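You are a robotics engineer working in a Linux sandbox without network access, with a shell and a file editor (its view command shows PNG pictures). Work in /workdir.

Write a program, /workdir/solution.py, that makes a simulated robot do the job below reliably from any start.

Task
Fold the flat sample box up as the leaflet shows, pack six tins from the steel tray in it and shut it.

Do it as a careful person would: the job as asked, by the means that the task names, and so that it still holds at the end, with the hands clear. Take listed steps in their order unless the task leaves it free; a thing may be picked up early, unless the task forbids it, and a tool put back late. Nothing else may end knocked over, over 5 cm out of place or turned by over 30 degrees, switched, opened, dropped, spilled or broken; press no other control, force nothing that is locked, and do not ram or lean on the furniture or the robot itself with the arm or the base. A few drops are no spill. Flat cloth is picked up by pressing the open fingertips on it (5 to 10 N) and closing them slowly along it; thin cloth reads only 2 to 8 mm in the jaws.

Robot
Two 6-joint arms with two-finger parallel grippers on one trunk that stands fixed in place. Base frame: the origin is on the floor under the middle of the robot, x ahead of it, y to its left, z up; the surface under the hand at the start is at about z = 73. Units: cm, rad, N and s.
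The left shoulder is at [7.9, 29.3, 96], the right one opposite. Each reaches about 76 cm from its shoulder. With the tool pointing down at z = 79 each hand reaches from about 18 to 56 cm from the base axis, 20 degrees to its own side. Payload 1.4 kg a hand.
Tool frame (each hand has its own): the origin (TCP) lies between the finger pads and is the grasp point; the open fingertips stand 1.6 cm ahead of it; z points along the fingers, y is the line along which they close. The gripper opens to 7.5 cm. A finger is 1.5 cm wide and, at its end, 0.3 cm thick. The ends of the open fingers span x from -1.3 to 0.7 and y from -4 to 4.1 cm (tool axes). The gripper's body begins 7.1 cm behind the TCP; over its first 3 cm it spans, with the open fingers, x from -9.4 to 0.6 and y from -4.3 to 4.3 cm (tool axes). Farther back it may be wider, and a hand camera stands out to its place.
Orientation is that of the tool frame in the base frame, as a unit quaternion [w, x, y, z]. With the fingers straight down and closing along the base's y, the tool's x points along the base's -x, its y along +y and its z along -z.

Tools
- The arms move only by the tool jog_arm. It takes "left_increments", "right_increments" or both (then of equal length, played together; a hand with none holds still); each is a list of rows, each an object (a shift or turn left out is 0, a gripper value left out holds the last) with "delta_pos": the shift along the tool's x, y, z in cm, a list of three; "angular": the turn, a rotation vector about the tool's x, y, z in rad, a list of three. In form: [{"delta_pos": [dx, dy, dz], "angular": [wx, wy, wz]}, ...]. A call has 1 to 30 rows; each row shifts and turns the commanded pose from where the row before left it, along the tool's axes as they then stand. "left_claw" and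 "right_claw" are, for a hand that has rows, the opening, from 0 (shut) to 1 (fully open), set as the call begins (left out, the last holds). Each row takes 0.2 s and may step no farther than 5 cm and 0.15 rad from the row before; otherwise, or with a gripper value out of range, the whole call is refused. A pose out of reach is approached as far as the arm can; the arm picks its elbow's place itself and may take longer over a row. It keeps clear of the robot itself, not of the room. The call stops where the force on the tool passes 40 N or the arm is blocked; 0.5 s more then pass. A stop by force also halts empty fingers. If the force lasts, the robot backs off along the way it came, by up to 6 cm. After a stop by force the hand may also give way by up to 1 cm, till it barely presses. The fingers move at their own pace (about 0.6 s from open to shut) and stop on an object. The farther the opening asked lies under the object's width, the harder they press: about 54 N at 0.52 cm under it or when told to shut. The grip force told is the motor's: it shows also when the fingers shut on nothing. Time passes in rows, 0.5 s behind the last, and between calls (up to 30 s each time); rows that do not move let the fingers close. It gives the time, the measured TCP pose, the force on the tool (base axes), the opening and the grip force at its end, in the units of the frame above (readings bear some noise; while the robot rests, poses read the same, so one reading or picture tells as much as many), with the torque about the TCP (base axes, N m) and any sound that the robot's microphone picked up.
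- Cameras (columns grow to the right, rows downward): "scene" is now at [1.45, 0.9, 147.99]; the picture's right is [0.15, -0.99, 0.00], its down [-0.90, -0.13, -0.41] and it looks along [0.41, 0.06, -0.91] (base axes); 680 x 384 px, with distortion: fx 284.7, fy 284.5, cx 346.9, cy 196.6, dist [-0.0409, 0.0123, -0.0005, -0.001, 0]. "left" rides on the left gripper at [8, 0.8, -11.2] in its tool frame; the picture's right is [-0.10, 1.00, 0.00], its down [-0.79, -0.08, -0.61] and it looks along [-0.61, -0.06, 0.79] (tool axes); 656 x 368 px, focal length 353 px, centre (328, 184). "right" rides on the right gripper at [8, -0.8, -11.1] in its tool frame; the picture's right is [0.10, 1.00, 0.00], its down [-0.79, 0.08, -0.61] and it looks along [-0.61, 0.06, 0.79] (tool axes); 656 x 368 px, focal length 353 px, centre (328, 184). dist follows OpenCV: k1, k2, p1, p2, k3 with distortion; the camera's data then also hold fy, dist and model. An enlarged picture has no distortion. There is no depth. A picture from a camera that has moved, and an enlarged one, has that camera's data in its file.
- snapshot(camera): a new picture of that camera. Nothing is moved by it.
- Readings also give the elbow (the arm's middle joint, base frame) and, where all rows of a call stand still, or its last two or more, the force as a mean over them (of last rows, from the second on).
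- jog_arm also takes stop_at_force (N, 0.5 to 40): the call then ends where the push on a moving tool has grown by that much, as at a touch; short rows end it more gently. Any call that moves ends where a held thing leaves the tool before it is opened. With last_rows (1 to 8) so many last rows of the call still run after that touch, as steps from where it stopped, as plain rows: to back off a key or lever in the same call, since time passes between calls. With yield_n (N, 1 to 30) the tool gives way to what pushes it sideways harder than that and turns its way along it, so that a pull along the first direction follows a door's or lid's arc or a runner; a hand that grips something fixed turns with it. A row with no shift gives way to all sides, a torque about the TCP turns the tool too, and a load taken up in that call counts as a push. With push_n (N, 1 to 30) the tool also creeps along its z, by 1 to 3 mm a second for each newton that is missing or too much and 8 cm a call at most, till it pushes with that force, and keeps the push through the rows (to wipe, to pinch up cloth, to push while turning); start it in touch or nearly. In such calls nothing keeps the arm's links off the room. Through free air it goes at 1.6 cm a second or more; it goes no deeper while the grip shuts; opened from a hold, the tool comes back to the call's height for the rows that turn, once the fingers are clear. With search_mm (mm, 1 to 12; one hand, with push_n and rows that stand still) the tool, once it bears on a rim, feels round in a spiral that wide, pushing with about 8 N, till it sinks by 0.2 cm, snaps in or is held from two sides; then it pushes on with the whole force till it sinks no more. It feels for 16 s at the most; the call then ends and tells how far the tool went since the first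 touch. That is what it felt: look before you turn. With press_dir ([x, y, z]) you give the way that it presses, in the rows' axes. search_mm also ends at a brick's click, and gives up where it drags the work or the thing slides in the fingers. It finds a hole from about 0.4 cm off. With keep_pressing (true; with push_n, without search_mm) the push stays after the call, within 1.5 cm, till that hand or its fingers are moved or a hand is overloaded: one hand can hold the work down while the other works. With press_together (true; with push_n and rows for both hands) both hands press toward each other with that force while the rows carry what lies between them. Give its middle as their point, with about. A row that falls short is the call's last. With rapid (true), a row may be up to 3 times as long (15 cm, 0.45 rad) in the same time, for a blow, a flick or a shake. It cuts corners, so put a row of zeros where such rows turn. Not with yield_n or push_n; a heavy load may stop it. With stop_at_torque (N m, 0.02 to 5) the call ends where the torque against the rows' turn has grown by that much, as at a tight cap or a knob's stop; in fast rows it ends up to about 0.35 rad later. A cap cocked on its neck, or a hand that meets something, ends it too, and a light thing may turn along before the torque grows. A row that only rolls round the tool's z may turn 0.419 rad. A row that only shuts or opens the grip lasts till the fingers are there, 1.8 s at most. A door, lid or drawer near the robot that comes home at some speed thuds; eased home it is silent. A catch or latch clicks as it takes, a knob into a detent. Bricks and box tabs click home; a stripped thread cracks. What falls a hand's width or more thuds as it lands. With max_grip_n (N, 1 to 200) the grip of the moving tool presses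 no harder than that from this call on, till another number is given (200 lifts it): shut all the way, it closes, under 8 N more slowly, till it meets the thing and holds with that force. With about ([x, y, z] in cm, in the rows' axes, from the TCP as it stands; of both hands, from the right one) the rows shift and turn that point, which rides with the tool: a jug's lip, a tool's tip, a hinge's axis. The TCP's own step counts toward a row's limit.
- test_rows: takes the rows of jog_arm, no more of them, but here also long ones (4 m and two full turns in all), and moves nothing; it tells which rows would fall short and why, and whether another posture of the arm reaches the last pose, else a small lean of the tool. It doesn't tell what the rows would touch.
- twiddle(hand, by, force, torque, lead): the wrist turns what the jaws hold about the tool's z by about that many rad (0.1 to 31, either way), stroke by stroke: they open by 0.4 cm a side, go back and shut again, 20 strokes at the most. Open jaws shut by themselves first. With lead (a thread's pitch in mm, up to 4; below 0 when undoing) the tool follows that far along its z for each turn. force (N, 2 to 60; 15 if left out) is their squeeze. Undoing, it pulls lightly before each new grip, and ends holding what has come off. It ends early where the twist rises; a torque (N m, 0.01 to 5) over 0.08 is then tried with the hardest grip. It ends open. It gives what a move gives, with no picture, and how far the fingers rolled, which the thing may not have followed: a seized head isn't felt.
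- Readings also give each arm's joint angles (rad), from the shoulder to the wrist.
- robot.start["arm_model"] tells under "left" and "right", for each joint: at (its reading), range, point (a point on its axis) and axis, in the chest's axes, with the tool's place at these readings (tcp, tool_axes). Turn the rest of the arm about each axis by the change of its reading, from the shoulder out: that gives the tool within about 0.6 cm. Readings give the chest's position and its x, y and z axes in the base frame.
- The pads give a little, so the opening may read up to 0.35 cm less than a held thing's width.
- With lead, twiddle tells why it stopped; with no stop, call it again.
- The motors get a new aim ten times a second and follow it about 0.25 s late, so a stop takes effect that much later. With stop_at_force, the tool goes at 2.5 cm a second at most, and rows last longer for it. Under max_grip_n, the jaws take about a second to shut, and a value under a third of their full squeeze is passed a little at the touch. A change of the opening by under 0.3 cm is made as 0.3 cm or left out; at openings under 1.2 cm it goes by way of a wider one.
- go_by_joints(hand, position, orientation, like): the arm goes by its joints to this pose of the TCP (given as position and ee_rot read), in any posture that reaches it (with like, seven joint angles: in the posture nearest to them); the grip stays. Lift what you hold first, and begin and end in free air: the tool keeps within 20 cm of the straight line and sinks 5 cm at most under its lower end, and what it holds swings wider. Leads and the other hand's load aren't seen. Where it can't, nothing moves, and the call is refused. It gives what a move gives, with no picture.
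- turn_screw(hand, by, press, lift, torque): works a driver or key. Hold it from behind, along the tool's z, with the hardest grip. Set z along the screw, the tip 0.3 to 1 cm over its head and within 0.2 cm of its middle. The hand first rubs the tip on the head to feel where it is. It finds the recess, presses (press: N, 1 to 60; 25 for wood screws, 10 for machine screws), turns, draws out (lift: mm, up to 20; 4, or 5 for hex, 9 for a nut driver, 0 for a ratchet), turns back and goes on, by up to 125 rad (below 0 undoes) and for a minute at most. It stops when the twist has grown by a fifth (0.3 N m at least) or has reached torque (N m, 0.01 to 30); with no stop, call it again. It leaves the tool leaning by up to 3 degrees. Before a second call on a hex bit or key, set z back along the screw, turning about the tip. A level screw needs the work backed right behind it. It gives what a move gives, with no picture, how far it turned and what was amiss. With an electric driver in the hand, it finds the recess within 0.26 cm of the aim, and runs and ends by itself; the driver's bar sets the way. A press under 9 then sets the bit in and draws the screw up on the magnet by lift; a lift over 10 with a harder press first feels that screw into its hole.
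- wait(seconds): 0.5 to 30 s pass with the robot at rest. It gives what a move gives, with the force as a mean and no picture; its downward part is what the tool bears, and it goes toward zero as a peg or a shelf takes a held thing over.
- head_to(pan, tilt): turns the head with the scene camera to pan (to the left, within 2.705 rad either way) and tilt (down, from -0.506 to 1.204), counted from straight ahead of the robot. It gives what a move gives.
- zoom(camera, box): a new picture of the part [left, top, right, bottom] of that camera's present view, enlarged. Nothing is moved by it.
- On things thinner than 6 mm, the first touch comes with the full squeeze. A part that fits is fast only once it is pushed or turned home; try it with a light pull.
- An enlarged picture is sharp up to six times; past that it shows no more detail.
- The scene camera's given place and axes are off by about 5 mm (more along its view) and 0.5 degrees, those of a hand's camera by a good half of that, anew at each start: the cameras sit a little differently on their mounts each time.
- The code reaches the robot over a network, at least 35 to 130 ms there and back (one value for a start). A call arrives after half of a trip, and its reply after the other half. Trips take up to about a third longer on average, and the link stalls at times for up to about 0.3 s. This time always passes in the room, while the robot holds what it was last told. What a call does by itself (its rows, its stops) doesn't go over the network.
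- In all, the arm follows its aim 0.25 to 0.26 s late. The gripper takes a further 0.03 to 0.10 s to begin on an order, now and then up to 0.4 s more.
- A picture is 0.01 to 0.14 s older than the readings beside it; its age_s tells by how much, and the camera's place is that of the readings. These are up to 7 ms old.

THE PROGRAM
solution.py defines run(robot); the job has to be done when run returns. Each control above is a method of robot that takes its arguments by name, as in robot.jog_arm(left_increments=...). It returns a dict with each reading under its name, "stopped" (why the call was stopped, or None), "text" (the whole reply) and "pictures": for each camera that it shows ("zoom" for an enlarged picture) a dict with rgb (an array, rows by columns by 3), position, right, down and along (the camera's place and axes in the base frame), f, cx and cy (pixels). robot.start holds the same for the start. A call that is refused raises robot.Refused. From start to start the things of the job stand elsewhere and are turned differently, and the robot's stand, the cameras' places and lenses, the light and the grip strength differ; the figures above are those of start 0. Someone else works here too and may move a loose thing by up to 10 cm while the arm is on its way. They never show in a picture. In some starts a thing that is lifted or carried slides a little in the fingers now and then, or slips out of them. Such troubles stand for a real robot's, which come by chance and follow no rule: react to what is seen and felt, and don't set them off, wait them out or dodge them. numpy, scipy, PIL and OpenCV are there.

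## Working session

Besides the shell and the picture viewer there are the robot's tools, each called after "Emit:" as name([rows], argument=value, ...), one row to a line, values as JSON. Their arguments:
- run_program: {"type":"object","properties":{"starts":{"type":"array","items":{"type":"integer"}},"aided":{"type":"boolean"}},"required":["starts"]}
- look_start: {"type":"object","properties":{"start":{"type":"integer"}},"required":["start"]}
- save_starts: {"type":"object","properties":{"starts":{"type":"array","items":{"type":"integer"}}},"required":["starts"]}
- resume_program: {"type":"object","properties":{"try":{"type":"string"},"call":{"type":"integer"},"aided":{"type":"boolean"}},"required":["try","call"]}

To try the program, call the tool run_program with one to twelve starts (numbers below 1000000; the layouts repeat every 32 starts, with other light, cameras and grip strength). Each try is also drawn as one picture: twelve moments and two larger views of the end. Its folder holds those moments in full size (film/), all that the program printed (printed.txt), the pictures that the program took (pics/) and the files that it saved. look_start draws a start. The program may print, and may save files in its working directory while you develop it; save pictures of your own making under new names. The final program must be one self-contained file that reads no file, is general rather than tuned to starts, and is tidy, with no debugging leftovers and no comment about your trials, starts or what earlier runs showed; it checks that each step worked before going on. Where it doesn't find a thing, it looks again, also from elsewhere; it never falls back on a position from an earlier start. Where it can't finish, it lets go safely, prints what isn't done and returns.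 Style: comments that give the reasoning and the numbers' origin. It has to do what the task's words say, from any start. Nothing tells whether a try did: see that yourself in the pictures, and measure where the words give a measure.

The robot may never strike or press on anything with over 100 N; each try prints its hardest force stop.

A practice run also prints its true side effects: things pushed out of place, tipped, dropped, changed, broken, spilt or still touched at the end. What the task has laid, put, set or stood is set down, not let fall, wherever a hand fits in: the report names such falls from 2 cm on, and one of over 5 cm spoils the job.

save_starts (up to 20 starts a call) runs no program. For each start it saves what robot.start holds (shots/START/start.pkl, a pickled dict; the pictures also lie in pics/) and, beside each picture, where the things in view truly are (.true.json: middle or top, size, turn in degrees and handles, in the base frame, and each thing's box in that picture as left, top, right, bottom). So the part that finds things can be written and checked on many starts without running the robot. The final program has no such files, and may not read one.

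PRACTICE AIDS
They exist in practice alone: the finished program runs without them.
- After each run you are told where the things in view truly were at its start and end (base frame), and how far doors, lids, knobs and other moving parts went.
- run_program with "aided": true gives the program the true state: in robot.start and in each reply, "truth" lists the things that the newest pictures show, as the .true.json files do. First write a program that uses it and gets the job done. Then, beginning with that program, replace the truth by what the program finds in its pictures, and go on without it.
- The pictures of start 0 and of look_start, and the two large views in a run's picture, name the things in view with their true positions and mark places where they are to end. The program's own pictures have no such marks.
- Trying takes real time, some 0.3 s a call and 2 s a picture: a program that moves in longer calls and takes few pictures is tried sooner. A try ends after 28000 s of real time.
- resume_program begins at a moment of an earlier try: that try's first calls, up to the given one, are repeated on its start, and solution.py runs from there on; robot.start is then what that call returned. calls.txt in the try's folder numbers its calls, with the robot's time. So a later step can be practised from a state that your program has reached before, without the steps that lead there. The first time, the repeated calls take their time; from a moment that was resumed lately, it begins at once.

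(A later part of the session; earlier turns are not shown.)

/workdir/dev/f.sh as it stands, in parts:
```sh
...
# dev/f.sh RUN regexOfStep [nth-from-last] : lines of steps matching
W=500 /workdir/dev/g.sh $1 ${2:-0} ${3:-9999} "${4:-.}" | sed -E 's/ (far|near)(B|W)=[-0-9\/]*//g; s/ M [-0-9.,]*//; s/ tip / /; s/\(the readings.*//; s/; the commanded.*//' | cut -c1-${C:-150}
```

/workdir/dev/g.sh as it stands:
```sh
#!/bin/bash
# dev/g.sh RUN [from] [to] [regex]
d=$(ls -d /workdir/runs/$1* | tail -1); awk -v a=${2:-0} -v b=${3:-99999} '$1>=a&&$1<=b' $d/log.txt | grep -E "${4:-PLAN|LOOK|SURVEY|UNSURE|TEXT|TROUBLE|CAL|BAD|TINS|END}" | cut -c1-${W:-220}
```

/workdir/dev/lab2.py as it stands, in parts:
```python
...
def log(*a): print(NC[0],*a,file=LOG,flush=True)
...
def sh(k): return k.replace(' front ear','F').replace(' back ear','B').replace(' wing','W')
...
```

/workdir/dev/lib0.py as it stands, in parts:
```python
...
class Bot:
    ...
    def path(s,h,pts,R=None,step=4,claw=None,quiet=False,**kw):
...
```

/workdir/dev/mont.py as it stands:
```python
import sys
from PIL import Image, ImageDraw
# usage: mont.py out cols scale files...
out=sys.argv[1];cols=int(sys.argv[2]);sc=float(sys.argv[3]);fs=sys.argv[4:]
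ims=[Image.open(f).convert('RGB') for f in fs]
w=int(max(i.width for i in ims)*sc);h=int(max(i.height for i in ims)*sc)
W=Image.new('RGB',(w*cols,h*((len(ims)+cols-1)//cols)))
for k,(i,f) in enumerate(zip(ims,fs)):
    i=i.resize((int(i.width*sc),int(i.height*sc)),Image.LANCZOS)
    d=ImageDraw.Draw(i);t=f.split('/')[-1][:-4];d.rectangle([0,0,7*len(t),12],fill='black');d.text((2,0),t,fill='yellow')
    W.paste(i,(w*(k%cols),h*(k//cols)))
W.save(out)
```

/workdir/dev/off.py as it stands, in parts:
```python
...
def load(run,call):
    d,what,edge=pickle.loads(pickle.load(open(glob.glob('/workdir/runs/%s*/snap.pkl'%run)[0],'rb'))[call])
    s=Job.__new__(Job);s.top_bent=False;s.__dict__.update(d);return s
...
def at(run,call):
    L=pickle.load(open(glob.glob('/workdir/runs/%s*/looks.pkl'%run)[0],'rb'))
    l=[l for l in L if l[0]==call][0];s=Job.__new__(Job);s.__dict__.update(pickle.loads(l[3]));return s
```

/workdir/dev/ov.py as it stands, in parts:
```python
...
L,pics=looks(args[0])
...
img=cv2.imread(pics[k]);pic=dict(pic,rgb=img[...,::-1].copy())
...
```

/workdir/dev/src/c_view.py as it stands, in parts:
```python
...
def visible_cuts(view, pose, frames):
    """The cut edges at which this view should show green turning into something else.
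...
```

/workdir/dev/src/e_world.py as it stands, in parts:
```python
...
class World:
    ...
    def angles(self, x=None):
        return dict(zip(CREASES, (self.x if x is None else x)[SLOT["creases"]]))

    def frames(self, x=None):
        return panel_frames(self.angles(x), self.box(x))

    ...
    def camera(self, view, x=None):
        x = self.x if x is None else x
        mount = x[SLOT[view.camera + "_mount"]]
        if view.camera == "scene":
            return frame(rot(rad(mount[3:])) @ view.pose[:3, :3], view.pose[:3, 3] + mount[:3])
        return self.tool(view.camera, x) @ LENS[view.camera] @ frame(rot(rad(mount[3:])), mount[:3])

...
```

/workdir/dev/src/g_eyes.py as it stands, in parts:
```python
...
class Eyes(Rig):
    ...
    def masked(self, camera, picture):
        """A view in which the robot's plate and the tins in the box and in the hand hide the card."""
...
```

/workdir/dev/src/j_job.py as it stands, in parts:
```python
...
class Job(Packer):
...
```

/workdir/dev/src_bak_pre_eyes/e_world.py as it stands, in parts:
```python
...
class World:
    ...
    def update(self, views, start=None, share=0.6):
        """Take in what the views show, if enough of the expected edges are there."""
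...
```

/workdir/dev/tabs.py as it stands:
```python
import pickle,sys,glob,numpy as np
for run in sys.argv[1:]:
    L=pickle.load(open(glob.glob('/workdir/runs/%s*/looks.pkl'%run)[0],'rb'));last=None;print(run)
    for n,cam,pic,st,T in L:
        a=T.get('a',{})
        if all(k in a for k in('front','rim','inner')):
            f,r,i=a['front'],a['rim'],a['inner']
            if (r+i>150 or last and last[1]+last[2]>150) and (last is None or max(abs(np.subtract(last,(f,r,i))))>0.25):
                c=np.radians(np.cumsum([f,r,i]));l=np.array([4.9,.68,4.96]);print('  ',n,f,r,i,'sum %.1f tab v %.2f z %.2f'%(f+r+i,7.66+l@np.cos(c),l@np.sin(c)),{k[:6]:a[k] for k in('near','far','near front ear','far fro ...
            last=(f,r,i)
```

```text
truly, at the start (base frame, cm): flat sample box middle [51.1, -23.6, 73.1], turned 152.0 degrees; tin middle [64.8, 7.8, 74.5], turned 13.0 degrees; flat sample box inside top [51.0, -23.8, 73.3], turned 152.0 degrees; tin middle [54.1, 8.8, 74.5], turned 36.0 degrees; tin middle [55.0, 19.5, 74.5], turned 105.0 degrees; tin middle [58.9, 3.0, 74.5], turned -10.0 degrees; tin middle [59.9, 13.7, 74.5], turned 59.0 degrees; tin middle [49.2, 14.6, 74.5], turned 82.0 degrees; flat sample box right side middle [40.4, -18.0, 73.1], turned to 0.0 degrees (shut 90.0, open 0.0); flat sample box right back ear middle [35.7, -26.9, 73.1], turned to 0.0 degrees (shut 90.0, open 0.0); flat sample box right front ear middle [45.2, -8.9, 73.1], turned to -0.0 degrees (shut 90.0, open 0.0); flat sample box right lid wing middle [31.9, -36.2, 73.1], turned to 0.0 degrees (shut 90.0, open 0.0); flat sample box back wall middle [46.4, -32.6, 73.1], turned to -0.0 degrees (shut 90.0, open 0.0); flat sample box front wall middle [55.8, -14.7,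 73.1], turned to -0.0 degrees (shut 90.0, open 0.0); steel tray middle [57.0, 11.2, 73.6], turned 40.0 degrees; flat sample box wall top middle [57.1, -12.2, 73.1], turned to -0.0 degrees (shut 90.0, open 0.0)
truly, at the end (base frame, cm): flat sample box middle [42.2, -21.1, 73.2], turned -175.0 degrees; tin middle [64.8, 7.8, 74.5], turned 13.0 degrees; flat sample box inside top [42.2, -21.3, 73.3], turned -175.0 degrees; tin middle [54.1, 8.8, 74.5], turned 36.0 degrees; tin middle [55.0, 19.5, 74.5], turned 105.0 degrees; tin middle [58.9, 3.0, 74.5], turned -10.0 degrees; tin middle [59.9, 13.7, 74.5], turned 59.0 degrees; tin middle [49.2, 14.6, 74.5], turned 82.0 degrees; flat sample box right lid wing middle [32.8, -42.0, 73.1], turned to -0.0 degrees (shut 90.0, open 0.0); flat sample box right back ear middle [32.8, -32.0, 75.5], turned to -3.0 degrees (shut 90.0, open 0.0); flat sample box lid flap middle [44.5, -49.9, 73.2], turned to 0.0 degrees (shut 90.0, open 0.0); flat sample box lid middle [43.8, -40.8, 73.1], turned to -0.0 degrees (shut 90.0, open 0.0); flat sample box back wall middle [43.0, -31.2, 73.1], turned to 0.3 degrees (shut 90.0, open 0.0); flat sample box right side middle [32.1, -21.9, 75.6], turned to 78.6 degrees (shut 90.0, open 0.0); flat sample box left lid wing middle [54.8, -40.2, 73.2], turned to 0.1 degrees (shut 90.0, open 0.0); flat sample box left back ear middle [53.6, -30.3, 75.4], turned to -2.9 degrees (shut 90.0, open 0.0)
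truly, parts that move: flat sample box right side turns from 90 (shut) to 0 (open) degrees: 0 at the start, 0 to 143.5 on the way, 78.6 at the end; flat sample box right back ear turns from 90 (shut) to 0 (open) degrees: 0 at the start, -15.8 to 0.3 on the way, -3 at the end; flat sample box right front ear turns from 90 (shut) to 0 (open) degrees: -0 at the start, -15.7 to -0 on the way, -2.8 at the end; flat sample box right lid wing turns from 90 (shut) to 0 (open) degrees: 0 at the start, 0 to 0 on the way, -0 at the end; flat sample box back wall turns from 90 (shut) to 0 (open) degrees: -0 at the start, -0.7 to 0.3 on the way, 0.3 at the end; flat sample box front wall turns from 90 (shut) to 0 (open) degrees: -0 at the start, -1.4 to 0.6 on the way, -1.3 at the end; flat sample box wall top turns from 90 (shut) to 0 (open) degrees: -0 at the start, -0.1 to 0.5 on the way, 0.5 at the end; flat sample box lid flap turns from 90 (shut) to 0 (open) degrees: 0 at the start, 0 to 0 on the way, 0 at the end
While raising the near side: stopped in row 2 (right hand): the force on the tool passed its limit at 40 N (the readings are from after the stop); the commanded pose is now the measured one.
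While raising the far side: stopped in row 5 (right hand): the force on the tool passed its limit at 48 N (the readings are from after the stop); the commanded pose is now the measured one.
While raising the far side: stopped in row 6 (right hand): the force on the tool passed its limit at 47 N (the readings are from after the stop); the commanded pose is now the measured one.
While folding the far back ear in: the box has moved.
While folding the far back ear in: the hands can't reach the box for this.
While folding the far back ear in: the hands can't reach the box for this.
While folding the far back ear in: the hands can't reach the box for this.
Failed at folding the far back ear in. Not done: folding the far back ear in; folding the near back ear in; folding the far front ear in; folding the near front ear in; doubling the front wall; folding the far wing in; folding the near wing in; folding the flap in; pressing the far back ear home; pressing the near back ear home; packing the tins; shutting the lid.

start 28: the program ran to its end; ended at 1034 s after 740 calls; force stops 0; side effects: none; picture: runs/066_start28/film.png
truly, at the start (base frame, cm): flat sample box middle [52.4, -24.8, 73.1], turned -174.0 degrees; tin middle [48.6, 11.5, 74.5], turned -157.0 degrees; flat sample box inside top [52.4, -24.9, 73.3], turned -174.0 degrees; tin middle [45.1, 18.2, 74.5], turned 157.0 degrees; tin middle [52.1, 4.7, 74.5], turned -111.0 degrees; tin middle [45.4, 1.2, 74.5], turned -88.0 degrees; tin middle [38.4, 14.7, 74.5], turned -180.0 degrees; tin middle [41.9, 8.0, 74.5], turned -134.0 degrees; flat sample box right front ear middle [39.2, -15.9, 73.1], turned to -0.0 degrees (shut 90.0, open 0.0); flat sample box right side middle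 [40.4, -26.1, 73.1], turned to 0.0 degrees (shut 90.0, open 0.0); flat sample box front wall middle [51.3, -14.7, 73.1], turned to -0.0 degrees (shut 90.0, open 0.0); flat sample box wall top middle [51.0, -11.9, 73.1], turned to -0.0 degrees (shut 90.0, open 0.0); flat sample box inner wall middle [50.7, -9.2, 73.1], turned to -0.0 degrees (shut 90.0, open 0.0); flat sample box right back ear middle [41.5, -36.1, 73.1], turned to 0.0 degrees (shut 90.0, open 0.0); flat sample box back wall middle [53.5, -34.8, 73.1], turned to -0.0 degrees (shut 90.0, open 0.0); steel tray middle [45.2, 9.7, 73.6], turned -153.0 degrees
truly, at the end (base frame, cm): flat sample box middle [40.5, -22.2, 73.1], turned -175.0 degrees; tin middle [39.7, -19.5, 74.4], turned 109.0 degrees; flat sample box inside top [40.5, -22.3, 73.3], turned -175.0 degrees; tin middle [46.1, -25.1, 74.4], turned -150.0 degrees; tin middle [35.0, -25.5, 74.4], turned -60.0 degrees; tin middle [34.5, -20.1, 74.4], turned 110.0 degrees; tin middle [44.3, -18.9, 74.4], turned 164.0 degrees; tin middle [39.7, -25.3, 74.4], turned 88.0 degrees; flat sample box right lid wing middle [33.1, -42.9, 75.0], turned to 94.3 degrees (shut 90.0, open 0.0); flat sample box lid flap middle [42.8, -50.2, 74.8], turned to 52.6 degrees (shut 90.0, open 0.0); flat sample box lid middle [42.1, -41.8, 73.1], turned to -0.0 degrees (shut 90.0, open 0.0); flat sample box right back ear middle [34.2, -29.9, 75.6], turned to 93.4 degrees (shut 90.0, open 0.0); flat sample box back wall middle [41.3, -32.3, 73.1], turned to 0.0 degrees (shut 90.0, open 0.0); flat sample box left lid wing middle [51.1, -41.4, 75.0], turned to 95.2 degrees (shut 90.0, open 0.0); flat sample box right side middle [30.9, -22.9, 75.6], turned to 89.4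 degrees (shut 90.0, open 0.0); flat sample box left back ear middle [48.1, -29.4, 75.6], turned to 79.7 degrees (shut 90.0, open 0.0)
truly, parts that move: flat sample box right front ear turns from 90 (shut) to 0 (open) degrees: -0 at the start, -10.4 to 149.5 on the way, 89.6 at the end; flat sample box right side turns from 90 (shut) to 0 (open) degrees: 0 at the start, 0 to 141.2 on the way, 89.4 at the end; flat sample box front wall turns from 90 (shut) to 0 (open) degrees: -0 at the start, -2.3 to 92.6 on the way, 89.4 at the end; flat sample box wall top turns from 90 (shut) to 0 (open) degrees: -0 at the start, -0.5 to 100.7 on the way, 92.2 at the end; flat sample box inner wall turns from 90 (shut) to 0 (open) degrees: -0 at the start, -0 to 108.9 on the way, 87 at the end; flat sample box right back ear turns from 90 (shut) to 0 (open) degrees: 0 at the start, -10.6 to 172 on the way, 93.4 at the end; flat sample box back wall turns from 90 (shut) to 0 (open) degrees: -0 at the start, -1.2 to 0.2 on the way, 0 at the end; flat sample box right lid wing turns from 90 (shut) to 0 (open) degrees: 0 at the start, 0 to 169.8 on the way, 94.3 at the end
While packing the tins: a tin is not where it was.
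While packing the tins: no loose tin is within reach.
While packing the tins: no loose tin is within reach.
While packing the tins: no loose tin is within reach.
While packing the tins: no loose tin is within reach.
While packing the tins: no loose tin is within reach.
While packing the tins: no loose tin is within reach.
Failed at packing the tins. Not done: packing the tins; shutting the lid.
```

```bash
cd /workdir; for s in 1 7 15; do echo == $s; n=$(grep "STEP shutting" runs/066_start$s/log.txt | head -1 | cut -d' ' -f1); W=400 dev/g.sh 066_start$s/ $n 9999 . | sed -E 's/ (far|near)(B|W|F)?=[-0-9\/]*//g; s/ (front|rim|inner)=[-0-9\/]*//g; s/ M [-0-9.,]*//; s/ tip / /' | cut -c1-170; done 2>&1 | head -120
```

```text
== 1
awk: fatal: cannot open file `/workdir/runs/066_start1/solution.py/log.txt' for reading: Not a directory
== 7
awk: fatal: cannot open file `/workdir/runs/066_start7/solution.py/log.txt' for reading: Not a directory
== 15
awk: fatal: cannot open file `/workdir/runs/066_start15/solution.py/log.txt' for reading: Not a directory
```

```bash
cd /workdir && cat > dev/g.sh <<'EOF'
#!/bin/bash
# dev/g.sh RUN [from] [to] [regex]
d=/workdir/runs/$1; [ -d $d ] || d=$(ls -d /workdir/runs/$1* | tail -1); awk -v a=${2:-0} -v b=${3:-99999} '$1>=a&&$1<=b' $d/log.txt | grep -E "${4:-PLAN|LOOK|SURVEY|UNSURE|TEXT|TROUBLE|CAL|BAD|TINS|END}" | cut -c1-${W:-220}
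EOF
cat > dev/h.sh <<'EOF'
#!/bin/bash
# dev/h.sh RUN stepRegex [regex] : from the first such step on; D = angles to drop
n=$(grep -E "STEP $2" /workdir/runs/$1/log.txt | head -1 | cut -d' ' -f1)
W=600 /workdir/dev/g.sh $1 $n ${TO:-9999} "${3:-.}" | sed -E "s/ (${D:-(far|near)(B|W|F)?|front|rim|inner})=[-0-9\/]*//g; s/ M [-0-9.,]*//; s/ tip / /; s/\(the readings.*//; s/; the commanded.*//" | cut -c1-${C:-170}
EOF
chmod +x dev/h.sh; for s in 1 7 15; do echo == $s; dev/h.sh 066_start$s shutting; done
```

```text
== 1
898 TINS 6 edge 25.0 tray 45,26,12 stand ['64,-43,95,11'] loose 0 packed ['5.6,2.6', '-5.5,2.4', '-0.2,-3.1', '5.3,-3.4', '-0.1,2.6', '-5.8,-3.3']
898 STEP shutting the lid t=1172 real=2030
898 PLAN right m0.1 z -0.0,0.2,-1.0 | at -1,3,4 z 0.3,-0.6,-0.7
900 l -0.7,2.0,5.5 z 0.26,-0.61,-0.75 e -0.1,-0.0,-0.3 F 1,-2,1 w 0.0 40
901 check l 88/102 w12/240 s71 box 41.0,-23.1,5.9 40.9,-22.3,7.0 flap=58
902 l -0.6,2.1,2.9 z 0.26,-0.61,-0.75 e -0.1,-0.0,-0.4 F -2,6,2 w 0.0 40
903 l -0.4,1.7,2.7 z 0.27,-0.62,-0.73 e 0.2,-0.4,0.1 F -2,5,5 w 0.0 40
904 l -0.3,1.5,2.7 z 0.27,-0.63,-0.73 e 0.3,-0.6,0.4 F -4,7,7 w 0.0 40
905 l -0.6,2.4,1.7 z 0.26,-0.60,-0.76 e 3.6,-5.8,4.8 F -0,0,18 w 0.0 40
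906 r 0.1,-30.7,4.5 z -0.00,0.22,-0.98 e 0.2,-0.2,-0.3 F -7,6,1 w 3.37 0
907 check r 38/48 w2/217 s29 box 40.6,-23.0,5.9 40.9,-22.3,7.0 flap=58/58
908 r -0.2,-28.6,0.9 z -0.01,0.22,-0.97 e -0.2,-0.2,-0.5 F 3,-2,1 w 3.37 0
909 r -0.2,-27.3,1.4 z -0.00,0.23,-0.97 e -0.1,0.0,-0.5 F 9,-5,0 w 0.22 52
910 r 0.2,-4.1,19.9 z 0.01,-0.56,-0.83 e 0.2,-0.4,-0.7 F -7,-8,-9 w 0.22 33
911 r -0.0,-3.3,20.5 z -0.00,-0.55,-0.84 e 0.2,-0.2,-0.8 F -2,-4,-9 w 0.22 32
912 r -0.4,-22.2,13.7 z -0.01,0.07,-1.00 e -0.5,0.4,-0.4 F -7,4,-3 w 0.22 33
913 r -0.4,-22.2,13.8 z -0.01,0.07,-1.00 e -0.4,0.4,-0.3 F -5,3,-1 w 2.03 0
914 r -0.0,-22.9,17.7 z 0.01,0.06,-1.00 e -0.0,-0.0,-0.5 F -4,3,-2 w 2.03 0
915 l -0.0,2.0,5.1 z 0.27,-0.61,-0.75 e 0.0,-0.1,-0.6 F 1,-2,-3 w 0.0 40
917 l -4.3,61.5,24.2 z -0.01,0.00,-1.00 e -0.0,-0.3,-0.3 F 0,-1,-2 w 0.0 40
918 r -11.0,-22.1,23.9 z 0.00,0.00,-1.00 e -0.1,-0.2,-0.5 F 5,-3,2 w 2.03 0
920 SURVEY  157/196 w33/513 s111 r98 box 41.3,-22.6,5.8 40.9,-22.2,6.0 back=37/26 lid=9/26 flap=44/33
920 TINS 6 edge 25.0 tray 45,26,12 stand ['64,-43,95,10'] loose 0 packed ['5.6,2.6', '-5.5,2.4', '-0.2,-3.1', '5.3,-3.4', '-0.1,2.6', '-5.8,-3.3']
920 STEP shutting the lid t=1217 real=2106
920 PLAN right m-0.3 z 0.5,0.7,-0.5 | at -0,8,7 z -0.1,-0.7,-0.7 | left m-0.1 z 0.3,-0.2,-1.0
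921 l -0.3,6.7,8.4 z -0.07,-0.66,-0.75 e -0.0,-0.1,-0.4 F -6,5,1 w 0.0 40
922 check l 53/59 w5/148 s45 box 41.1,-23.0,5.4 40.9,-22.2,6.0 back=37 lid=10 flap=44/33
923 l -0.3,6.8,5.8 z -0.07,-0.66,-0.75 e 0.0,-0.0,-0.3 F -3,2,2 w 0.0 40
924 l -0.3,6.4,5.6 z -0.08,-0.68,-0.73 e 0.1,-0.5,0.3 F -0,3,5 w 0.0 40
925 l -0.3,6.1,5.6 z -0.08,-0.70,-0.71 e 0.1,-0.7,0.9 F 0,3,8 w 0.0 40
926 l -0.0,6.6,5.1 z -0.06,-0.67,-0.74 e 0.5,-3.9,4.1 F -2,1,17 w 0.0 40
927 r -4.4,-22.2,11.7 z 0.49,0.68,-0.54 e -0.1,-0.1,-0.4 F -3,5,1 w 0.0 38
928 check r BAD 18/33 w15/38 s0 box 41.1,-23.0,5.4 40.9,-22.7,6.0 back=37 lid=10/27 flap=44/33
928 TROUBLE the box is not as it was ['shut_lid', 'close_lid', 'close', 'push', 'approach', 'check']
929 r -4.5,-22.2,11.5 z 0.49,0.68,-0.54 e -0.1,0.0,-0.3 F 1,1,3 w 0.0 38
930 r -4.5,-22.2,16.1 z 0.49,0.69,-0.54 e -0.0,-0.1,-0.6 F 1,0,-2 w 0.0 37
931 l -0.1,5.9,5.6 z -0.07,-0.69,-0.72 e -0.0,-0.7,0.4 F -1,-0,2 w 0.0 40
932 l 0.1,8.9,8.8 z -0.06,-0.67,-0.74 e -0.1,-0.3,-0.6 F 5,-6,-2 w 0.0 40
933 l -5.4,61.3,24.2 z -0.00,-0.00,-1.00 e 0.0,-0.4,-0.2 F -0,-0,-1 w 0.0 40
934 r -11.4,-22.1,23.9 z -0.00,0.01,-1.00 e -0.1,-0.0,-0.6 F 4,-2,2 w 0.0 37
936 SURVEY  BAD 22/182 w292/372 s-237 r70 box 41.1,-23.0,5.4 40.8,-22.1,7.0 back=37/25 lid=10/28 flap=44/33
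939 SURVEY  BAD 16/154 w307/461 s-235 r65 box 41.1,-23.0,5.4 40.8,-22.1,7.0 back=37/25 lid=10/28 flap=44/33
942 SURVEY  BAD 27/188 w277/357 s-225 r92 box 41.1,-23.0,5.4 40.8,-22.1,7.0 back=37/25 lid=10/28 flap=44/33
945 SURVEY  BAD 21/180 w265/352 s-223 r75 box 41.1,-23.0,5.4 40.8,-22.1,7.0 back=37/25 lid=10/28 flap=44/33
948 SURVEY  BAD 15/186 w243/408 s-227 r77 box 41.1,-23.0,5.4 40.8,-22.1,7.0 back=37/25 lid=10/28 flap=44/33
951 SURVEY  BAD 26/188 w237/327 s-207 r103 box 41.1,-23.0,5.4 40.8,-22.1,7.0 back=37/25 lid=10/28 flap=44/33
954 SURVEY  BAD 28/149 w304/378 s-209 r74 box 41.1,-23.0,5.4 40.8,-22.1,7.0 back=37/25 lid=10/28 flap=44/33
957 SURVEY  BAD 15/175 w277/438 s-236 r80 box 41.1,-23.0,5.4 40.8,-22.1,7.0 back=37/25 lid=10/28 flap=44/33
960 SURVEY  BAD 26/185 w247/332 s-209 r99 box 41.1,-23.0,5.4 40.8,-22.1,7.0 back=37/25 lid=10/28 flap=44/33
960 END real=2195
== 7
836 SURVEY  183/199 w20/520 s164 box 42.2,-22.7,5.5 42.0,-22.8,5.0 flap=55/56
836 TINS 6 edge 34.8 tray 53,16,27 stand ['73,-45,96,5'] loose 0 packed ['5.2,2.2', '-0.0,2.5', '4.9,-3.6', '-1.1,-4.2', '-5.3,2.7', '-5.9,-2.8']
836 STEP shutting the lid t=1225 real=2094
836 PLAN right m-0.5 z 0.2,0.2,-1.0 | at -1,3,4 z 0.3,-0.6,-0.7
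838 l -0.3,2.1,5.5 z 0.28,-0.60,-0.75 e 0.1,0.1,-0.2 F -2,7,3 w 0.0 36
839 check l 91/112 w9/243 s71 box 42.5,-22.9,5.5 42.0,-22.8,5.0 flap=55
840 l -0.4,2.1,3.2 z 0.28,-0.60,-0.75 e -0.0,0.1,-0.2 F -2,5,2 w 0.0 36
841 l -0.2,1.8,2.9 z 0.29,-0.61,-0.74 e 0.2,-0.2,0.3 F -3,4,3 w 0.0 35
842 l -0.1,1.6,2.8 z 0.29,-0.62,-0.73 e 0.3,-0.4,0.6 F -2,3,5 w 0.0 36
843 l 0.1,1.3,2.8 z 0.30,-0.63,-0.72 e 0.5,-0.7,0.9 F -3,6,7 w 0.0 36
844 l -0.6,2.0,1.8 z 0.27,-0.61,-0.74 e 3.8,-5.7,5.7 F -0,-1,20 w 0.0 35
845 r 0.3,-30.8,4.7 z 0.20,0.21,-0.96 e 0.0,0.0,0.2 F -6,6,2 w 3.38 0
846 check r 54/63 w2/202 s44 box 42.4,-22.8,5.4 42.0,-22.8,5.0 flap=55/56
847 r 0.4,-28.4,1.1 z 0.20,0.22,-0.95 e 0.1,0.2,-0.2 F -3,1,-0 w 3.38 0
848 r 0.4,-27.3,1.9 z 0.20,0.21,-0.96 e 0.1,0.0,-0.1 F 8,-6,0 w 0.23 52
849 r 0.3,-3.3,20.1 z 0.20,-0.54,-0.82 e -0.1,0.3,-0.6 F -7,-6,-6 w 0.23 32
850 r 0.3,-3.4,20.3 z 0.20,-0.54,-0.82 e -0.1,0.5,-0.9 F -6,-4,-9 w 0.23 32
851 r 0.2,-22.4,14.2 z 0.19,0.05,-0.98 e -0.1,0.3,0.1 F -9,5,-2 w 0.23 32
852 r 0.5,-22.5,14.1 z 0.20,0.05,-0.98 e 0.2,0.1,-0.0 F 2,-1,0 w 2.02 0
853 r 0.5,-22.7,17.9 z 0.20,0.05,-0.98 e 0.2,0.1,-0.3 F 0,-0,-3 w 2.02 0
854 l -0.3,1.7,5.0 z 0.28,-0.61,-0.74 e -0.0,-0.1,-0.4 F 3,-4,-4 w 0.0 35
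856 l -6.5,61.6,24.3 z 0.00,0.00,-1.00 e 0.2,-0.0,-0.1 F -1,-1,-3 w 0.0 36
857 r -12.1,-22.0,24.2 z 0.00,-0.00,-1.00 e 0.4,0.1,-0.2 F 6,-2,1 w 2.02 0
859 SURVEY  179/197 w23/529 s154 box 42.2,-22.7,5.6 42.0,-22.8,6.0 back=36/34 lid=6/10 flap=45/42
859 TINS 6 edge 34.8 tray 53,16,27 stand ['73,-45,96,5'] loose 0 packed ['5.2,2.2', '-0.0,2.5', '4.9,-3.6', '-1.1,-4.2', '-5.3,2.7', '-5.9,-2.8']
859 STEP shutting the lid t=1270 real=2170
859 PLAN right m-0.5 z 0.5,0.7,-0.5 | at 3,8,7 z -0.1,-0.7,-0.7 | left m-0.2 z -0.0,-0.3,-1.0
860 l 3.3,7.3,8.4 z -0.06,-0.66,-0.75 e 0.2,0.1,-0.1 F -9,9,0 w 0.0 35
861 check l 59/81 w7/329 s39 box 42.3,-23.0,6.0 42.0,-22.8,6.0 back=37 lid=6 flap=45/42
862 l 3.0,7.2,6.0 z -0.06,-0.66,-0.75 e 0.1,0.1,0.0 F 3,-1,1 w 0.0 36
863 l 3.1,7.1,5.5 z -0.06,-0.67,-0.74 e 0.1,-0.0,0.3 F -5,7,3 w 0.0 35
864 l 3.0,6.8,5.3 z -0.07,-0.68,-0.73 e 0.0,-0.3,0.9 F -3,6,7 w 0.0 36
865 l 3.0,7.2,4.9 z -0.07,-0.66,-0.75 e 0.1,-3.1,3.7 F 1,-0,19 w 0.0 36
866 r -4.3,-22.7,11.3 z 0.49,0.68,-0.55 e 0.0,0.0,0.1 F -3,7,2 w 0.0 36
867 check r BAD 27/30 w12/34 s18 box 42.3,-23.0,6.0 42.0,-23.0,5.0 back=37 lid=6/10 flap=45/42
867 TROUBLE the box is not as it was ['shut_lid', 'close_lid', 'close', 'push', 'approach', 'check']
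868 r -4.1,-22.7,11.3 z 0.49,0.68,-0.55 e 0.2,0.1,-0.0 F -1,1,0 w 0.0 37
869 r -4.1,-22.7,16.1 z 0.48,0.68,-0.55 e 0.2,0.0,-0.2 F 0,-1,-3 w 0.0 37
870 l 3.0,6.8,5.4 z -0.07,-0.68,-0.73 e 0.1,-0.3,0.5 F -6,7,4 w 0.0 36
871 l 3.2,9.5,8.8 z -0.07,-0.66,-0.75 e 0.0,-0.1,-0.3 F 6,-6,-2 w 0.0 35
872 l -5.6,61.9,24.5 z 0.00,-0.00,-1.00 e 0.1,-0.1,0.1 F 4,1,1 w 0.0 36
873 r -12.4,-21.6,24.4 z -0.00,0.00,-1.00 e 0.2,0.1,-0.0 F 5,-4,2 w 0.0 37
875 SURVEY  BAD 13/155 w298/394 s-237 r102 box 42.3,-23.0,6.0 42.0,-23.0,5.0 back=37/34 lid=6/10 flap=45/42
878 SURVEY  BAD 13/151 w291/461 s-230 r116 box 42.3,-23.0,6.0 42.0,-23.0,5.0 back=37/34 lid=6/10 flap=45/42
881 SURVEY  BAD 16/183 w236/350 s-219 r120 box 42.3,-23.0,6.0 42.0,-23.0,5.0 back=37/34 lid=6/10 flap=45/42
884 SURVEY  BAD 14/154 w301/398 s-236 r103 box 42.3,-23.0,6.0 42.0,-23.0,5.0 back=37/34 lid=6/10 flap=45/42
887 SURVEY  BAD 24/150 w340/501 s-237 r111 box 42.3,-23.0,6.0 42.0,-23.0,5.0 back=37/34 lid=6/10 flap=45/42
890 SURVEY  BAD 20/185 w235/350 s-213 r117 box 42.3,-23.0,6.0 42.0,-23.0,5.0 back=37/34 lid=6/10 flap=45/42
893 SURVEY  BAD 13/155 w297/398 s-236 r105 box 42.3,-23.0,6.0 42.0,-23.0,5.0 back=37/34 lid=6/10 flap=45/42
896 SURVEY  BAD 14/150 w298/470 s-233 r119 box 42.3,-23.0,6.0 42.0,-23.0,5.0 back=37/34 lid=6/10 flap=45/42
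899 SURVEY  BAD 16/187 w234/355 s-221 r118 box 42.3,-23.0,6.0 42.0,-23.0,5.0 back=37/34 lid=6/10 flap=45/42
899 END real=2259
== 15
710 TINS 6 edge 24.5 tray 45,17,155 stand ['64,-51,90,2'] loose 0 packed ['-6.0,2.3', '5.0,2.5', '-5.7,-3.7', '-0.6,-3.3', '5.2,-3.4', '-0.6,2.4']
710 STEP shutting the lid t=1015 real=1777
710 PLAN right m-0.1 z -0.0,0.2,-1.0 | at -1,3,4 z 0.3,-0.6,-0.7
711 l -1.2,2.0,5.7 z 0.29,-0.59,-0.75 e -0.2,0.1,-0.1 F -2,6,2 w 0.0 43
712 check l 102/124 w8/243 s81 box 36.7,-23.1,3.8 36.8,-23.2,4.0 flap=52
713 l -1.2,1.9,3.4 z 0.29,-0.60,-0.75 e -0.2,0.0,0.1 F -2,2,3 w 0.0 43
714 l -1.1,1.7,2.8 z 0.29,-0.60,-0.74 e -0.1,-0.2,0.3 F -1,4,4 w 0.0 43
715 l -1.0,1.5,2.8 z 0.30,-0.61,-0.73 e -0.0,-0.3,0.6 F -0,-0,6 w 0.0 43
716 l -0.8,1.3,2.8 z 0.31,-0.62,-0.72 e 0.1,-0.5,0.9 F -2,4,6 w 0.0 43
717 l -1.5,1.8,1.8 z 0.28,-0.61,-0.74 e 3.1,-5.6,5.6 F -0,1,19 w 0.0 43
718 r -0.4,-31.1,4.5 z -0.01,0.22,-0.97 e -0.4,-0.1,0.1 F -5,5,1 w 3.36 0
719 check r 44/50 w3/229 s37 box 36.4,-23.2,3.2 36.8,-23.2,4.0 flap=53/53
720 r -0.5,-28.7,1.2 z -0.00,0.22,-0.97 e -0.6,-0.1,-0.1 F 5,-4,-2 w 3.36 0
721 r -0.5,-27.4,1.9 z -0.00,0.23,-0.97 e -0.5,-0.0,-0.1 F -7,5,1 w 0.22 55
722 r -0.6,-3.6,20.2 z -0.04,-0.54,-0.84 e -0.6,0.1,-0.3 F -10,-5,-8 w 0.22 29
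723 r -0.6,-3.4,20.4 z -0.03,-0.55,-0.84 e -1.0,0.2,-0.5 F 5,-0,-7 w 0.24 30
724 r -0.3,-22.6,14.1 z 0.00,0.05,-1.00 e -0.3,0.1,-0.0 F -3,4,-2 w 0.24 29
725 r -0.3,-22.6,14.1 z 0.00,0.05,-1.00 e -0.2,0.1,-0.0 F 1,0,-0 w 2.03 0
726 r -0.1,-23.0,17.9 z -0.00,0.06,-1.00 e -0.1,-0.1,-0.2 F 3,-2,-1 w 2.03 0
727 l -0.9,2.0,5.0 z 0.29,-0.60,-0.75 e -0.2,0.0,-0.3 F 1,0,-4 w 0.0 43
728 l -2.8,61.4,24.4 z -0.01,0.01,-1.00 e 0.2,-0.1,-0.0 F 5,1,2 w 0.0 43
729 r -5.8,-22.5,24.2 z -0.00,0.00,-1.00 e -0.1,-0.1,-0.2 F 5,-3,2 w 2.03 0
731 SURVEY  173/201 w50/538 s129 box 36.6,-23.1,4.2 36.9,-23.3,4.0 back=36/30 lid=5/14 flap=47/42
731 TINS 6 edge 24.5 tray 45,17,155 stand ['64,-51,90,2'] loose 0 packed ['-6.0,2.3', '5.0,2.5', '-5.7,-3.7', '-0.6,-3.3', '5.2,-3.4', '-0.6,2.4']
731 STEP shutting the lid t=1055 real=1836
731 PLAN right m-0.2 z 0.3,0.7,-0.7 | at 0,8,7 z -0.0,-0.7,-0.7 | left m0.1 z 0.0,-0.3,-1.0
732 l -0.1,7.2,8.3 z -0.05,-0.66,-0.75 e -0.1,0.1,-0.2 F -5,6,2 w 0.0 43
733 check l 62/73 w9/386 s49 box 36.8,-23.3,4.4 36.9,-23.3,4.0 back=36 lid=5 flap=46/42
734 l -0.1,7.1,5.9 z -0.05,-0.66,-0.75 e -0.2,0.0,-0.1 F -2,1,2 w 0.0 43
735 l -0.2,7.1,5.3 z -0.06,-0.67,-0.74 e -0.2,-0.0,0.1 F -3,5,5 w 0.0 43
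736 l -0.3,6.9,5.2 z -0.07,-0.68,-0.73 e -0.3,-0.2,0.6 F 0,2,7 w 0.0 43
737 l -0.4,7.3,4.8 z -0.07,-0.66,-0.75 e -0.0,-3.2,3.5 F -2,2,16 w 0.0 43
738 r -3.8,-23.6,11.1 z 0.26,0.68,-0.69 e -0.3,-0.2,0.0 F -2,5,1 w 0.0 40
739 check r BAD 32/40 w21/62 s15 box 36.8,-23.3,4.4 36.9,-23.3,4.0 back=36 lid=5/14 flap=46/42
739 TROUBLE the box is not as it was ['shut_lid', 'close_lid', 'close', 'push', 'approach', 'check']
740 r -4.1,-23.7,11.0 z 0.26,0.68,-0.69 e -0.3,-0.1,-0.1 F 3,-4,0 w 0.0 39
741 r -7.3,-21.1,13.9 z 0.27,0.68,-0.69 e -0.2,-0.0,-0.1 F 3,-5,-1 w 0.0 39
742 l -0.4,6.9,5.4 z -0.07,-0.68,-0.73 e 0.0,-0.4,0.5 F -2,3,4 w 0.0 43
743 l -0.1,9.8,8.8 z -0.07,-0.66,-0.75 e -0.0,-0.0,-0.4 F 5,-4,-1 w 0.0 44
744 l -1.8,61.4,24.2 z -0.00,-0.00,-1.00 e 0.3,-0.1,-0.2 F 5,-0,1 w 0.0 43
745 r -6.8,-22.4,24.3 z -0.01,0.00,-1.00 e -0.2,-0.1,-0.1 F 2,-2,1 w 0.0 40
747 SURVEY  BAD 25/174 w307/391 s-233 r73 box 36.8,-23.3,4.4 36.9,-23.3,4.0 back=36/36 lid=5/16 flap=46/42
750 SURVEY  BAD 21/177 w308/461 s-243 r74 box 36.8,-23.3,4.4 36.9,-23.3,4.0 back=36/36 lid=5/16 flap=46/42
753 SURVEY  BAD 25/171 w271/362 s-213 r97 box 36.8,-23.3,4.4 36.9,-23.3,4.0 back=36/36 lid=5/16 flap=46/42
756 SURVEY  BAD 26/175 w306/389 s-232 r83 box 36.8,-23.3,4.4 36.9,-23.3,4.0 back=36/36 lid=5/16 flap=46/42
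759 SURVEY  BAD 23/164 w296/444 s-224 r79 box 36.8,-23.3,4.4 36.9,-23.3,4.0 back=36/36 lid=5/16 flap=46/42
762 SURVEY  BAD 24/171 w270/359 s-214 r99 box 36.8,-23.3,4.4 36.9,-23.3,4.0 back=36/36 lid=5/16 flap=46/42
765 SURVEY  BAD 26/173 w291/376 s-223 r80 box 36.8,-23.3,4.4 36.9,-23.3,4.0 back=36/36 lid=5/16 flap=46/42
768 SURVEY  BAD 23/178 w306/461 s-239 r81 box 36.8,-23.3,4.4 36.9,-23.3,4.0 back=36/36 lid=5/16 flap=46/42
771 SURVEY  BAD 24/181 w274/365 s-223 r94 box 36.8,-23.3,4.4 36.9,-23.3,4.0 back=36/36 lid=5/16 flap=46/42
771 END real=1920
```

```bash
cd /workdir && cat dev/ov.py; cat dev/src/e_world.py
```

```text
# python3 dev/ov.py RUN CALL out.png [k=v ...]: overlay of the model as it was before the look at CALL
import sys
args=sys.argv[1:]
exec(open('/workdir/dev/off.py').read())
def looks(run):
    d=glob.glob('/workdir/runs/%s*/'%run)[0];L=pickle.load(open(d+'looks.pkl','rb'))
    pics=sorted(glob.glob(d+'pics/*.png'),key=lambda f:int(os.path.basename(f).split('_')[0]))
    pics=[p for p in pics if int(os.path.basename(p).split('_')[0])>0]
    return L,pics
L,pics=looks(args[0])
k=[i for i,l in enumerate(L) if l[0]==int(args[1])][0]
n,cam,pic,st,T=L[k];print(len(L),len(pics),pics[k],cam,T)
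s=Job.__new__(Job);s.__dict__.update(pickle.loads(st))
img=cv2.imread(pics[k]);pic=dict(pic,rgb=img[...,::-1].copy())
view=s.world.view(cam,pic)
for shape,col in (({},(0,0,255)),({a.split('=')[0].replace('_',' '):float(a.split('=')[1]) for a in args[3:]},(255,0,255))):
    if col[0] and not shape: continue
    fr=s.folded(s.world.box(),**shape);idx,px,_=visible_cuts(view,s.world.camera(view),fr)
    for p in px: cv2.circle(img,tuple(map(int,p)),2,col,-1)
cv2.imwrite(args[2],img)


# ---------------------------------------------------------------- what is where
TABLE_Z = 73.0
HANDS = ("left", "right")


def blocks(**sizes):
    ends = np.cumsum(list(sizes.values()))
    return {name: np.arange(end - size, end) for (name, size), end in zip(sizes.items(), ends)}


# The state, in cm and degrees. A joint truly stands at its reading plus a fixed
# offset plus a small play that changes as it moves; a mount is a camera's error.
SLOT = blocks(box=6, creases=len(CREASES), scene_mount=6, left_offset=6, left_play=6, left_mount=6,
              right_offset=6, right_play=6, right_mount=6)
SLOT.update({name: SLOT["creases"][[k]] for k, name in enumerate(CREASES)})
PLAY = np.array([0.12, 0.12, 0.15, 0.3, 0.3, 0.2])
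# The hand cameras' places in their tool frames; the pictures' own are noisy.
LENS = {hand: frame(Rotation.from_matrix(np.array([[0.098 * s, -0.787, -0.609], [0.995, 0.078 * s, 0.059 * s],
                                                   [0, -0.612, 0.791]])).as_matrix(), [8.0, -0.79 * s, -11.2])
        for hand, s in SIGN.items()}


def carried_by(crease):
    """For each panel: does it turn with this crease?"""
    def hangs(name):
        return name is not None and (name == crease or hangs(NET[name].parent))
    return np.array([hangs(name) for name in NET])


CARRIED = {name: carried_by(name) for name in CREASES}


def twists(pose_of, x, slots):
    """How a pose moves (shift at the origin, turn) per unit of each of these state values."""
    back, result = inverse(pose_of(x)), []
    for k in slots:
        nudged = x.copy()
        nudged[k] += 1e-4
        d = (pose_of(nudged) @ back) / 1e-4
        result.append([*d[:3, 3], d[2, 1], d[0, 2], d[1, 0]])
    return np.array(result).T


class World:
    """A Kalman filter over the box, its creases, and the errors of arms and cameras."""

    def __init__(self):
        spread = np.zeros(SLOT["right_mount"][-1] + 1)
        spread[SLOT["box"]] = 1
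        spread[SLOT["creases"]] = 0.3
        spread[SLOT["scene_mount"]] = [0.5, 0.5, 0.8, 0.5, 0.5, 0.5]
        for hand in HANDS:
            spread[SLOT[hand + "_offset"]] = [1.0, 1.3, 1.5, 3.0, 2.0, 2.0]
            spread[SLOT[hand + "_play"]] = PLAY
            spread[SLOT[hand + "_mount"]] = [0.2, 0.2, 0.25, 0.3, 0.3, 0.3]
        self.x, self.cov = np.zeros(len(spread)), np.diag(spread ** 2)
        self.joints, self.opening = {}, {}
        self.locked = ()  # creases that can no longer move

    def assume(self, name, value, spread):
        """Forget what was known of a part of the state, and take this instead."""
        slots = SLOT[name]
        self.cov[slots, :] = self.cov[:, slots] = 0
        self.cov[slots, slots] = np.square(spread)
        self.x[slots] = value

    def doubt(self, name, spread):
        self.cov[SLOT[name], SLOT[name]] += np.square(spread)

    def put_box(self, pose, shift):
        """The box lies on the table within about shift cm of this pose."""
        self.assume("box", [*pose[:2, 3], 0, 0, 0, deg(yaw_of(pose))], [shift, shift, 0.03, 0.1, 0.1, 1 + 2.5 * shift])

    def supposing(self, shape, pose=None, shift=0.6, wander=3.0):
        """A copy in which some creases are about at the angles of shape, and the box about at pose.

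        The other folded creases may have wandered by so many degrees, as they do whenever the card is handled.
        """
        world = copy(self)
        world.x, world.cov = self.x.copy(), self.cov.copy()
        for name, angle in self.angles().items():
            if name in self.locked:
                continue
            if name in shape:
                world.assume(name, shape[name], 2.5 if name in ("rim", "inner") else 5)
            else:
                k = SLOT[name][0]
                world.cov[k, k] = max(world.cov[k, k], (wander if abs(angle) > 3 else 0.3) ** 2)
        if pose is not None:
            world.put_box(pose, shift)
        return world

    def locking(self, shape):
        """A copy in which some creases are at the angles of shape for good."""
        world = self.supposing({})
        for name, angle in shape.items():
            world.assume(name, angle, 0.5)
        world.locked = tuple(shape)
        return world

    def note_readings(self, reply):
        for hand in HANDS:
            q = np.delete(reply[hand + "_joint angles"], 2)
            # The play is new after about half a radian of travel.
            keep = np.exp(-np.abs(q - self.joints.get(hand, q)) / 0.5)
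            slots = SLOT[hand + "_play"]
            self.x[slots] *= keep
            self.cov[slots, :] *= keep[:, None]
            self.cov[:, slots] *= keep
            self.cov[slots, slots] += PLAY ** 2 * (1 - keep ** 2)
            self.joints[hand], self.opening[hand] = q, reply[hand + "_grip_width"]

    def box(self, x=None):
        b = (self.x if x is None else x)[SLOT["box"]]
        return frame(rot(Z * rad(b[5])) @ rot(rad([b[3], b[4], 0])), b[:3] + TABLE_Z * Z)

    def angles(self, x=None):
        return dict(zip(CREASES, (self.x if x is None else x)[SLOT["creases"]]))

    def frames(self, x=None):
        return panel_frames(self.angles(x), self.box(x))

    def joint_error(self, hand, q, x):
        return rad(x[SLOT[hand + "_offset"]] + x[SLOT[hand + "_play"]] + sag(hand, q))

    def true_joints(self, hand, x=None):
        return self.joints[hand] + self.joint_error(hand, self.joints[hand], self.x if x is None else x)

    def tool(self, hand, x=None):
        """Where the tool truly is."""
        return arm_chain(hand, self.true_joints(hand, x))[0]

    def reading_for(self, hand, pose):
        """The pose to command for the tool to be truly at this one."""
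        q = arm_angles(hand, pose)[0]
        return arm_chain(hand, q - self.joint_error(hand, q, self.x))[0] @ inverse(arm_chain(hand, q)[0]) @ pose

    def pose_for(self, hand, reading):
        q = arm_angles(hand, reading)[0]
        return arm_chain(hand, q + self.joint_error(hand, q, self.x))[0] @ inverse(arm_chain(hand, q)[0]) @ reading

    def camera(self, view, x=None):
        x = self.x if x is None else x
        mount = x[SLOT[view.camera + "_mount"]]
        if view.camera == "scene":
            return frame(rot(rad(mount[3:])) @ view.pose[:3, :3], view.pose[:3, 3] + mount[:3])
        return self.tool(view.camera, x) @ LENS[view.camera] @ frame(rot(rad(mount[3:])), mount[:3])

    def view(self, camera, picture):
        """A picture taken at the last readings, with the arms masked out."""
        view = View(camera, picture)
        pose = self.camera(view)
        for hand in HANDS:
            pieces = arm_pieces(hand, self.true_joints(hand), self.opening[hand])
            for piece in pieces[:5] if hand == camera else pieces:
                view.hide(piece, pose, grow=12 if hand == camera else 3)
        return view

    def edge_slopes(self, view, x, index, normal):
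        """Pixels of these edge points, and how they move along their normals with the state."""
        frames, pose = self.frames(x), self.camera(view, x)
        points = place_cuts(frames, index)[0]
        pixels = view.project(points, pose)
        pull = np.column_stack([np.sum((view.project(points + 0.01 * e, pose) - pixels) * normal, 1) / 0.01 for e in (X, Y, Z)])
        wrench = np.hstack([pull, np.cross(points, pull)])
        slope = np.zeros((len(index), len(x)))
        slope[:, SLOT["box"]] = wrench @ twists(self.box, x, SLOT["box"])
        for name in CREASES:
            axis = rad(frames[name][:3, :3] @ NET[name].axis)
            twist = np.r_[np.cross(apply(frames[name], NET[name].pivot), axis), axis]
            slope[:, SLOT[name][0]] = (wrench @ twist) * CARRIED[name][CUT_PANEL[index]]
        slots = np.concatenate([SLOT[key] for key in SLOT if key.startswith(view.camera + "_")])
        slope[:, slots] = -wrench @ twists(lambda at: self.camera(view, at), x, slots)
        return pixels, slope

    def silhouette(self, view):
        """The area (square cm) of card that this view should show, and that over which its green says otherwise."""
        pose, frames = self.camera(view), self.frames()
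        pixels = np.mgrid[4:view.size[0]:8, 4:view.size[1]:8].reshape(2, -1).T
        pixels = pixels[view.shows(pixels)]
        if not len(pixels):
            return 0.0, 0.0
        table = view.onto_plane(pixels, pose, TABLE_Z)
        share = first_panel_hit(frames, pose[:3, 3], table)
        card = np.isfinite(share)
        beside = np.all(np.abs(apply(inverse(frames["floor"]), table)[:, :2] - [0, -6.5]) < [19, 30], 1)
        area = (8 * np.minimum(share, 1) * ((table - pose[:3, 3]) @ pose[:3, 2]) / view.focal[0]) ** 2
        return area[card].sum(), area[(card | beside) & (card != view.green(pixels[None])[0])].sum()

    def fit(self, view, start=None, rounds=9):
        """Move the state till the model's cut edges lie on those seen (iterated Kalman update).

        Each edge is looked for only as far off as the state's doubt allows, and
        counts the less the farther it lies from what the others say.
        """
        x = (self.x if start is None else start).copy()
        prior = np.linalg.inv(self.cov)
        cov = self.cov
        for turn in range(rounds):
            expected, _, normal = visible_cuts(view, self.camera(view, x), self.frames(x))
            pixels, slope = self.edge_slopes(view, x, expected, normal)
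            reach = np.clip(2.5 * np.sqrt(np.sum(slope @ cov * slope, 1)) + 2.5, 3, 45)
            offset = find_edges(view, pixels, normal, reach)
            index, offset, slope, reach = (a[~np.isnan(offset)] for a in (expected, offset, slope, reach))
            step = np.zeros(len(x))
            for scale in (1.0, 0.6, 0.4, 0.3, 0.25):
                # Neighbouring points share their errors, hence a noise of as much as 1.8 pixels.
                trust = (1 + ((slope @ step - offset) / (scale * reach)) ** 2) ** (-1 if turn < 4 else -2) / 1.8 ** 2
                weight = prior + slope.T @ (slope * trust[:, None])
                step = np.linalg.solve(weight, prior @ (self.x - x) + slope.T @ (trust * offset))
            x += step
            cov = np.linalg.inv(weight) + self.cov * 0.25 ** (turn + 1) * (turn < rounds - 3)
        world = copy(self)
        world.x, world.cov = x, (cov + cov.T) / 2
        return Fit(world, view, expected, index[np.abs(slope @ step - offset) < 1.5], (x - self.x) @ prior @ (x - self.x))


class Fit:
    """A world fitted to a view, and how well it explains that view."""

    def __init__(self, world, view, expected, found, strain):
        self.world, self.expected, self.found = world, expected, found
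        self.card, self.wrong = world.silhouette(view)
        self.agrees = self.wrong < 0.15 * self.card + 5
        self.good = self.agrees and len(found) >= max(12, 0.6 * len(expected))
        self.score = len(found) - 0.7 * (len(expected) - len(found)) - 0.5 * self.wrong - 0.3 * strain

    def doubts(self, name):
        """Are most of the edges missing that this crease should bring into view?"""
        expected, found = (CARRIED[name][CUT_PANEL[index]].sum() for index in (self.expected, self.found))
        return found < 0.5 * expected - 2

    def differs(self, other):
        return np.abs(self.world.x - other.world.x)[SLOT["creases"]].max() > 12
```

```bash
cd /workdir && sed -i "s#glob.glob('/workdir/runs/%s\*/'%run)\[0\]#'/workdir/runs/%s/'%run#" dev/ov.py && sed -i "s#glob.glob('/workdir/runs/%s\*/snap.pkl'%run)\[0\]#'/workdir/runs/%s/snap.pkl'%run#; s#glob.glob('/workdir/runs/%s\*/looks.pkl'%run)\[0\]#'/workdir/runs/%s/looks.pkl'%run#" dev/off.py && sed -i "s#glob.glob('/workdir/runs/%s\*/looks.pkl'%run)\[0\]#'/workdir/runs/%s/looks.pkl'%run#" dev/tabs.py && cat >> dev/off.py <<'EOF'
def look_at(run,call):
    "state before the look at this call, and its view"
    d='/workdir/runs/%s/'%run;L=pickle.load(open(d+'looks.pkl','rb'))
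    pics=sorted(glob.glob(d+'pics/*.png'),key=lambda f:int(os.path.basename(f).split('_')[0]));pics=[p for p in pics if int(os.path.basename(p).split('_')[0])>0]
    k=[i for i,l in enumerate(L) if l[0]==call][0];n,cam,pic,st,T=L[k]
    s=Job.__new__(Job);s.__dict__.update(pickle.loads(st));img=cv2.imread(pics[k])
    return s,s.masked(cam,dict(pic,rgb=img[...,::-1].copy())),img,T
def draw(s,view,img,world=None,col=(0,0,255)):
    w=world or s.world;idx,px,_=visible_cuts(view,w.camera(view),w.frames())
    for p in px: cv2.circle(img,tuple(map(int,p)),2,col,-1)
    return img
def fs(f): return '%s%d/%d w%d/%d s%d '%('' if f.good else 'BAD ',len(f.found),len(f.expected),f.wrong,f.card,f.score)+' '.join('%s=%.0f'%(sh(k),v) for k,v in f.world.angles().items() if k in ('back','lid','flap'))
EOF
python3 dev/ov.py 066_start7 867 /tmp/a.png | cut -c1-100; python3 dev/ov.py 066_start7 875 /tmp/b.png | cut -c1-100;python3 dev/ov.py 066_start7 859 /tmp/c.png | cut -c1-100; python3 dev/ov.py 066_start15 739 /tmp/d.png | cut -c1-100; python3 dev/mont.py /tmp/m.png 2 1 /tmp/a.png /tmp/d.png /tmp/c.png /tmp/b.png
```

```text
212 212 /workdir/runs/066_start7/pics/919_right.png right {'a': {'rim': 88.6, 'front': 89.7, 'flap':
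212 212 /workdir/runs/066_start7/pics/927_zoom.png scene {'a': {'flap': 42.4, 'near wing': 94.9, 'li
212 212 /workdir/runs/066_start7/pics/911_zoom.png scene {'a': {'flap': 42.4, 'near wing': 94.9, 'li
173 173 /workdir/runs/066_start15/pics/790_right.png right {'a': {'rim': 87.3, 'front': 89.5, 'inner
```

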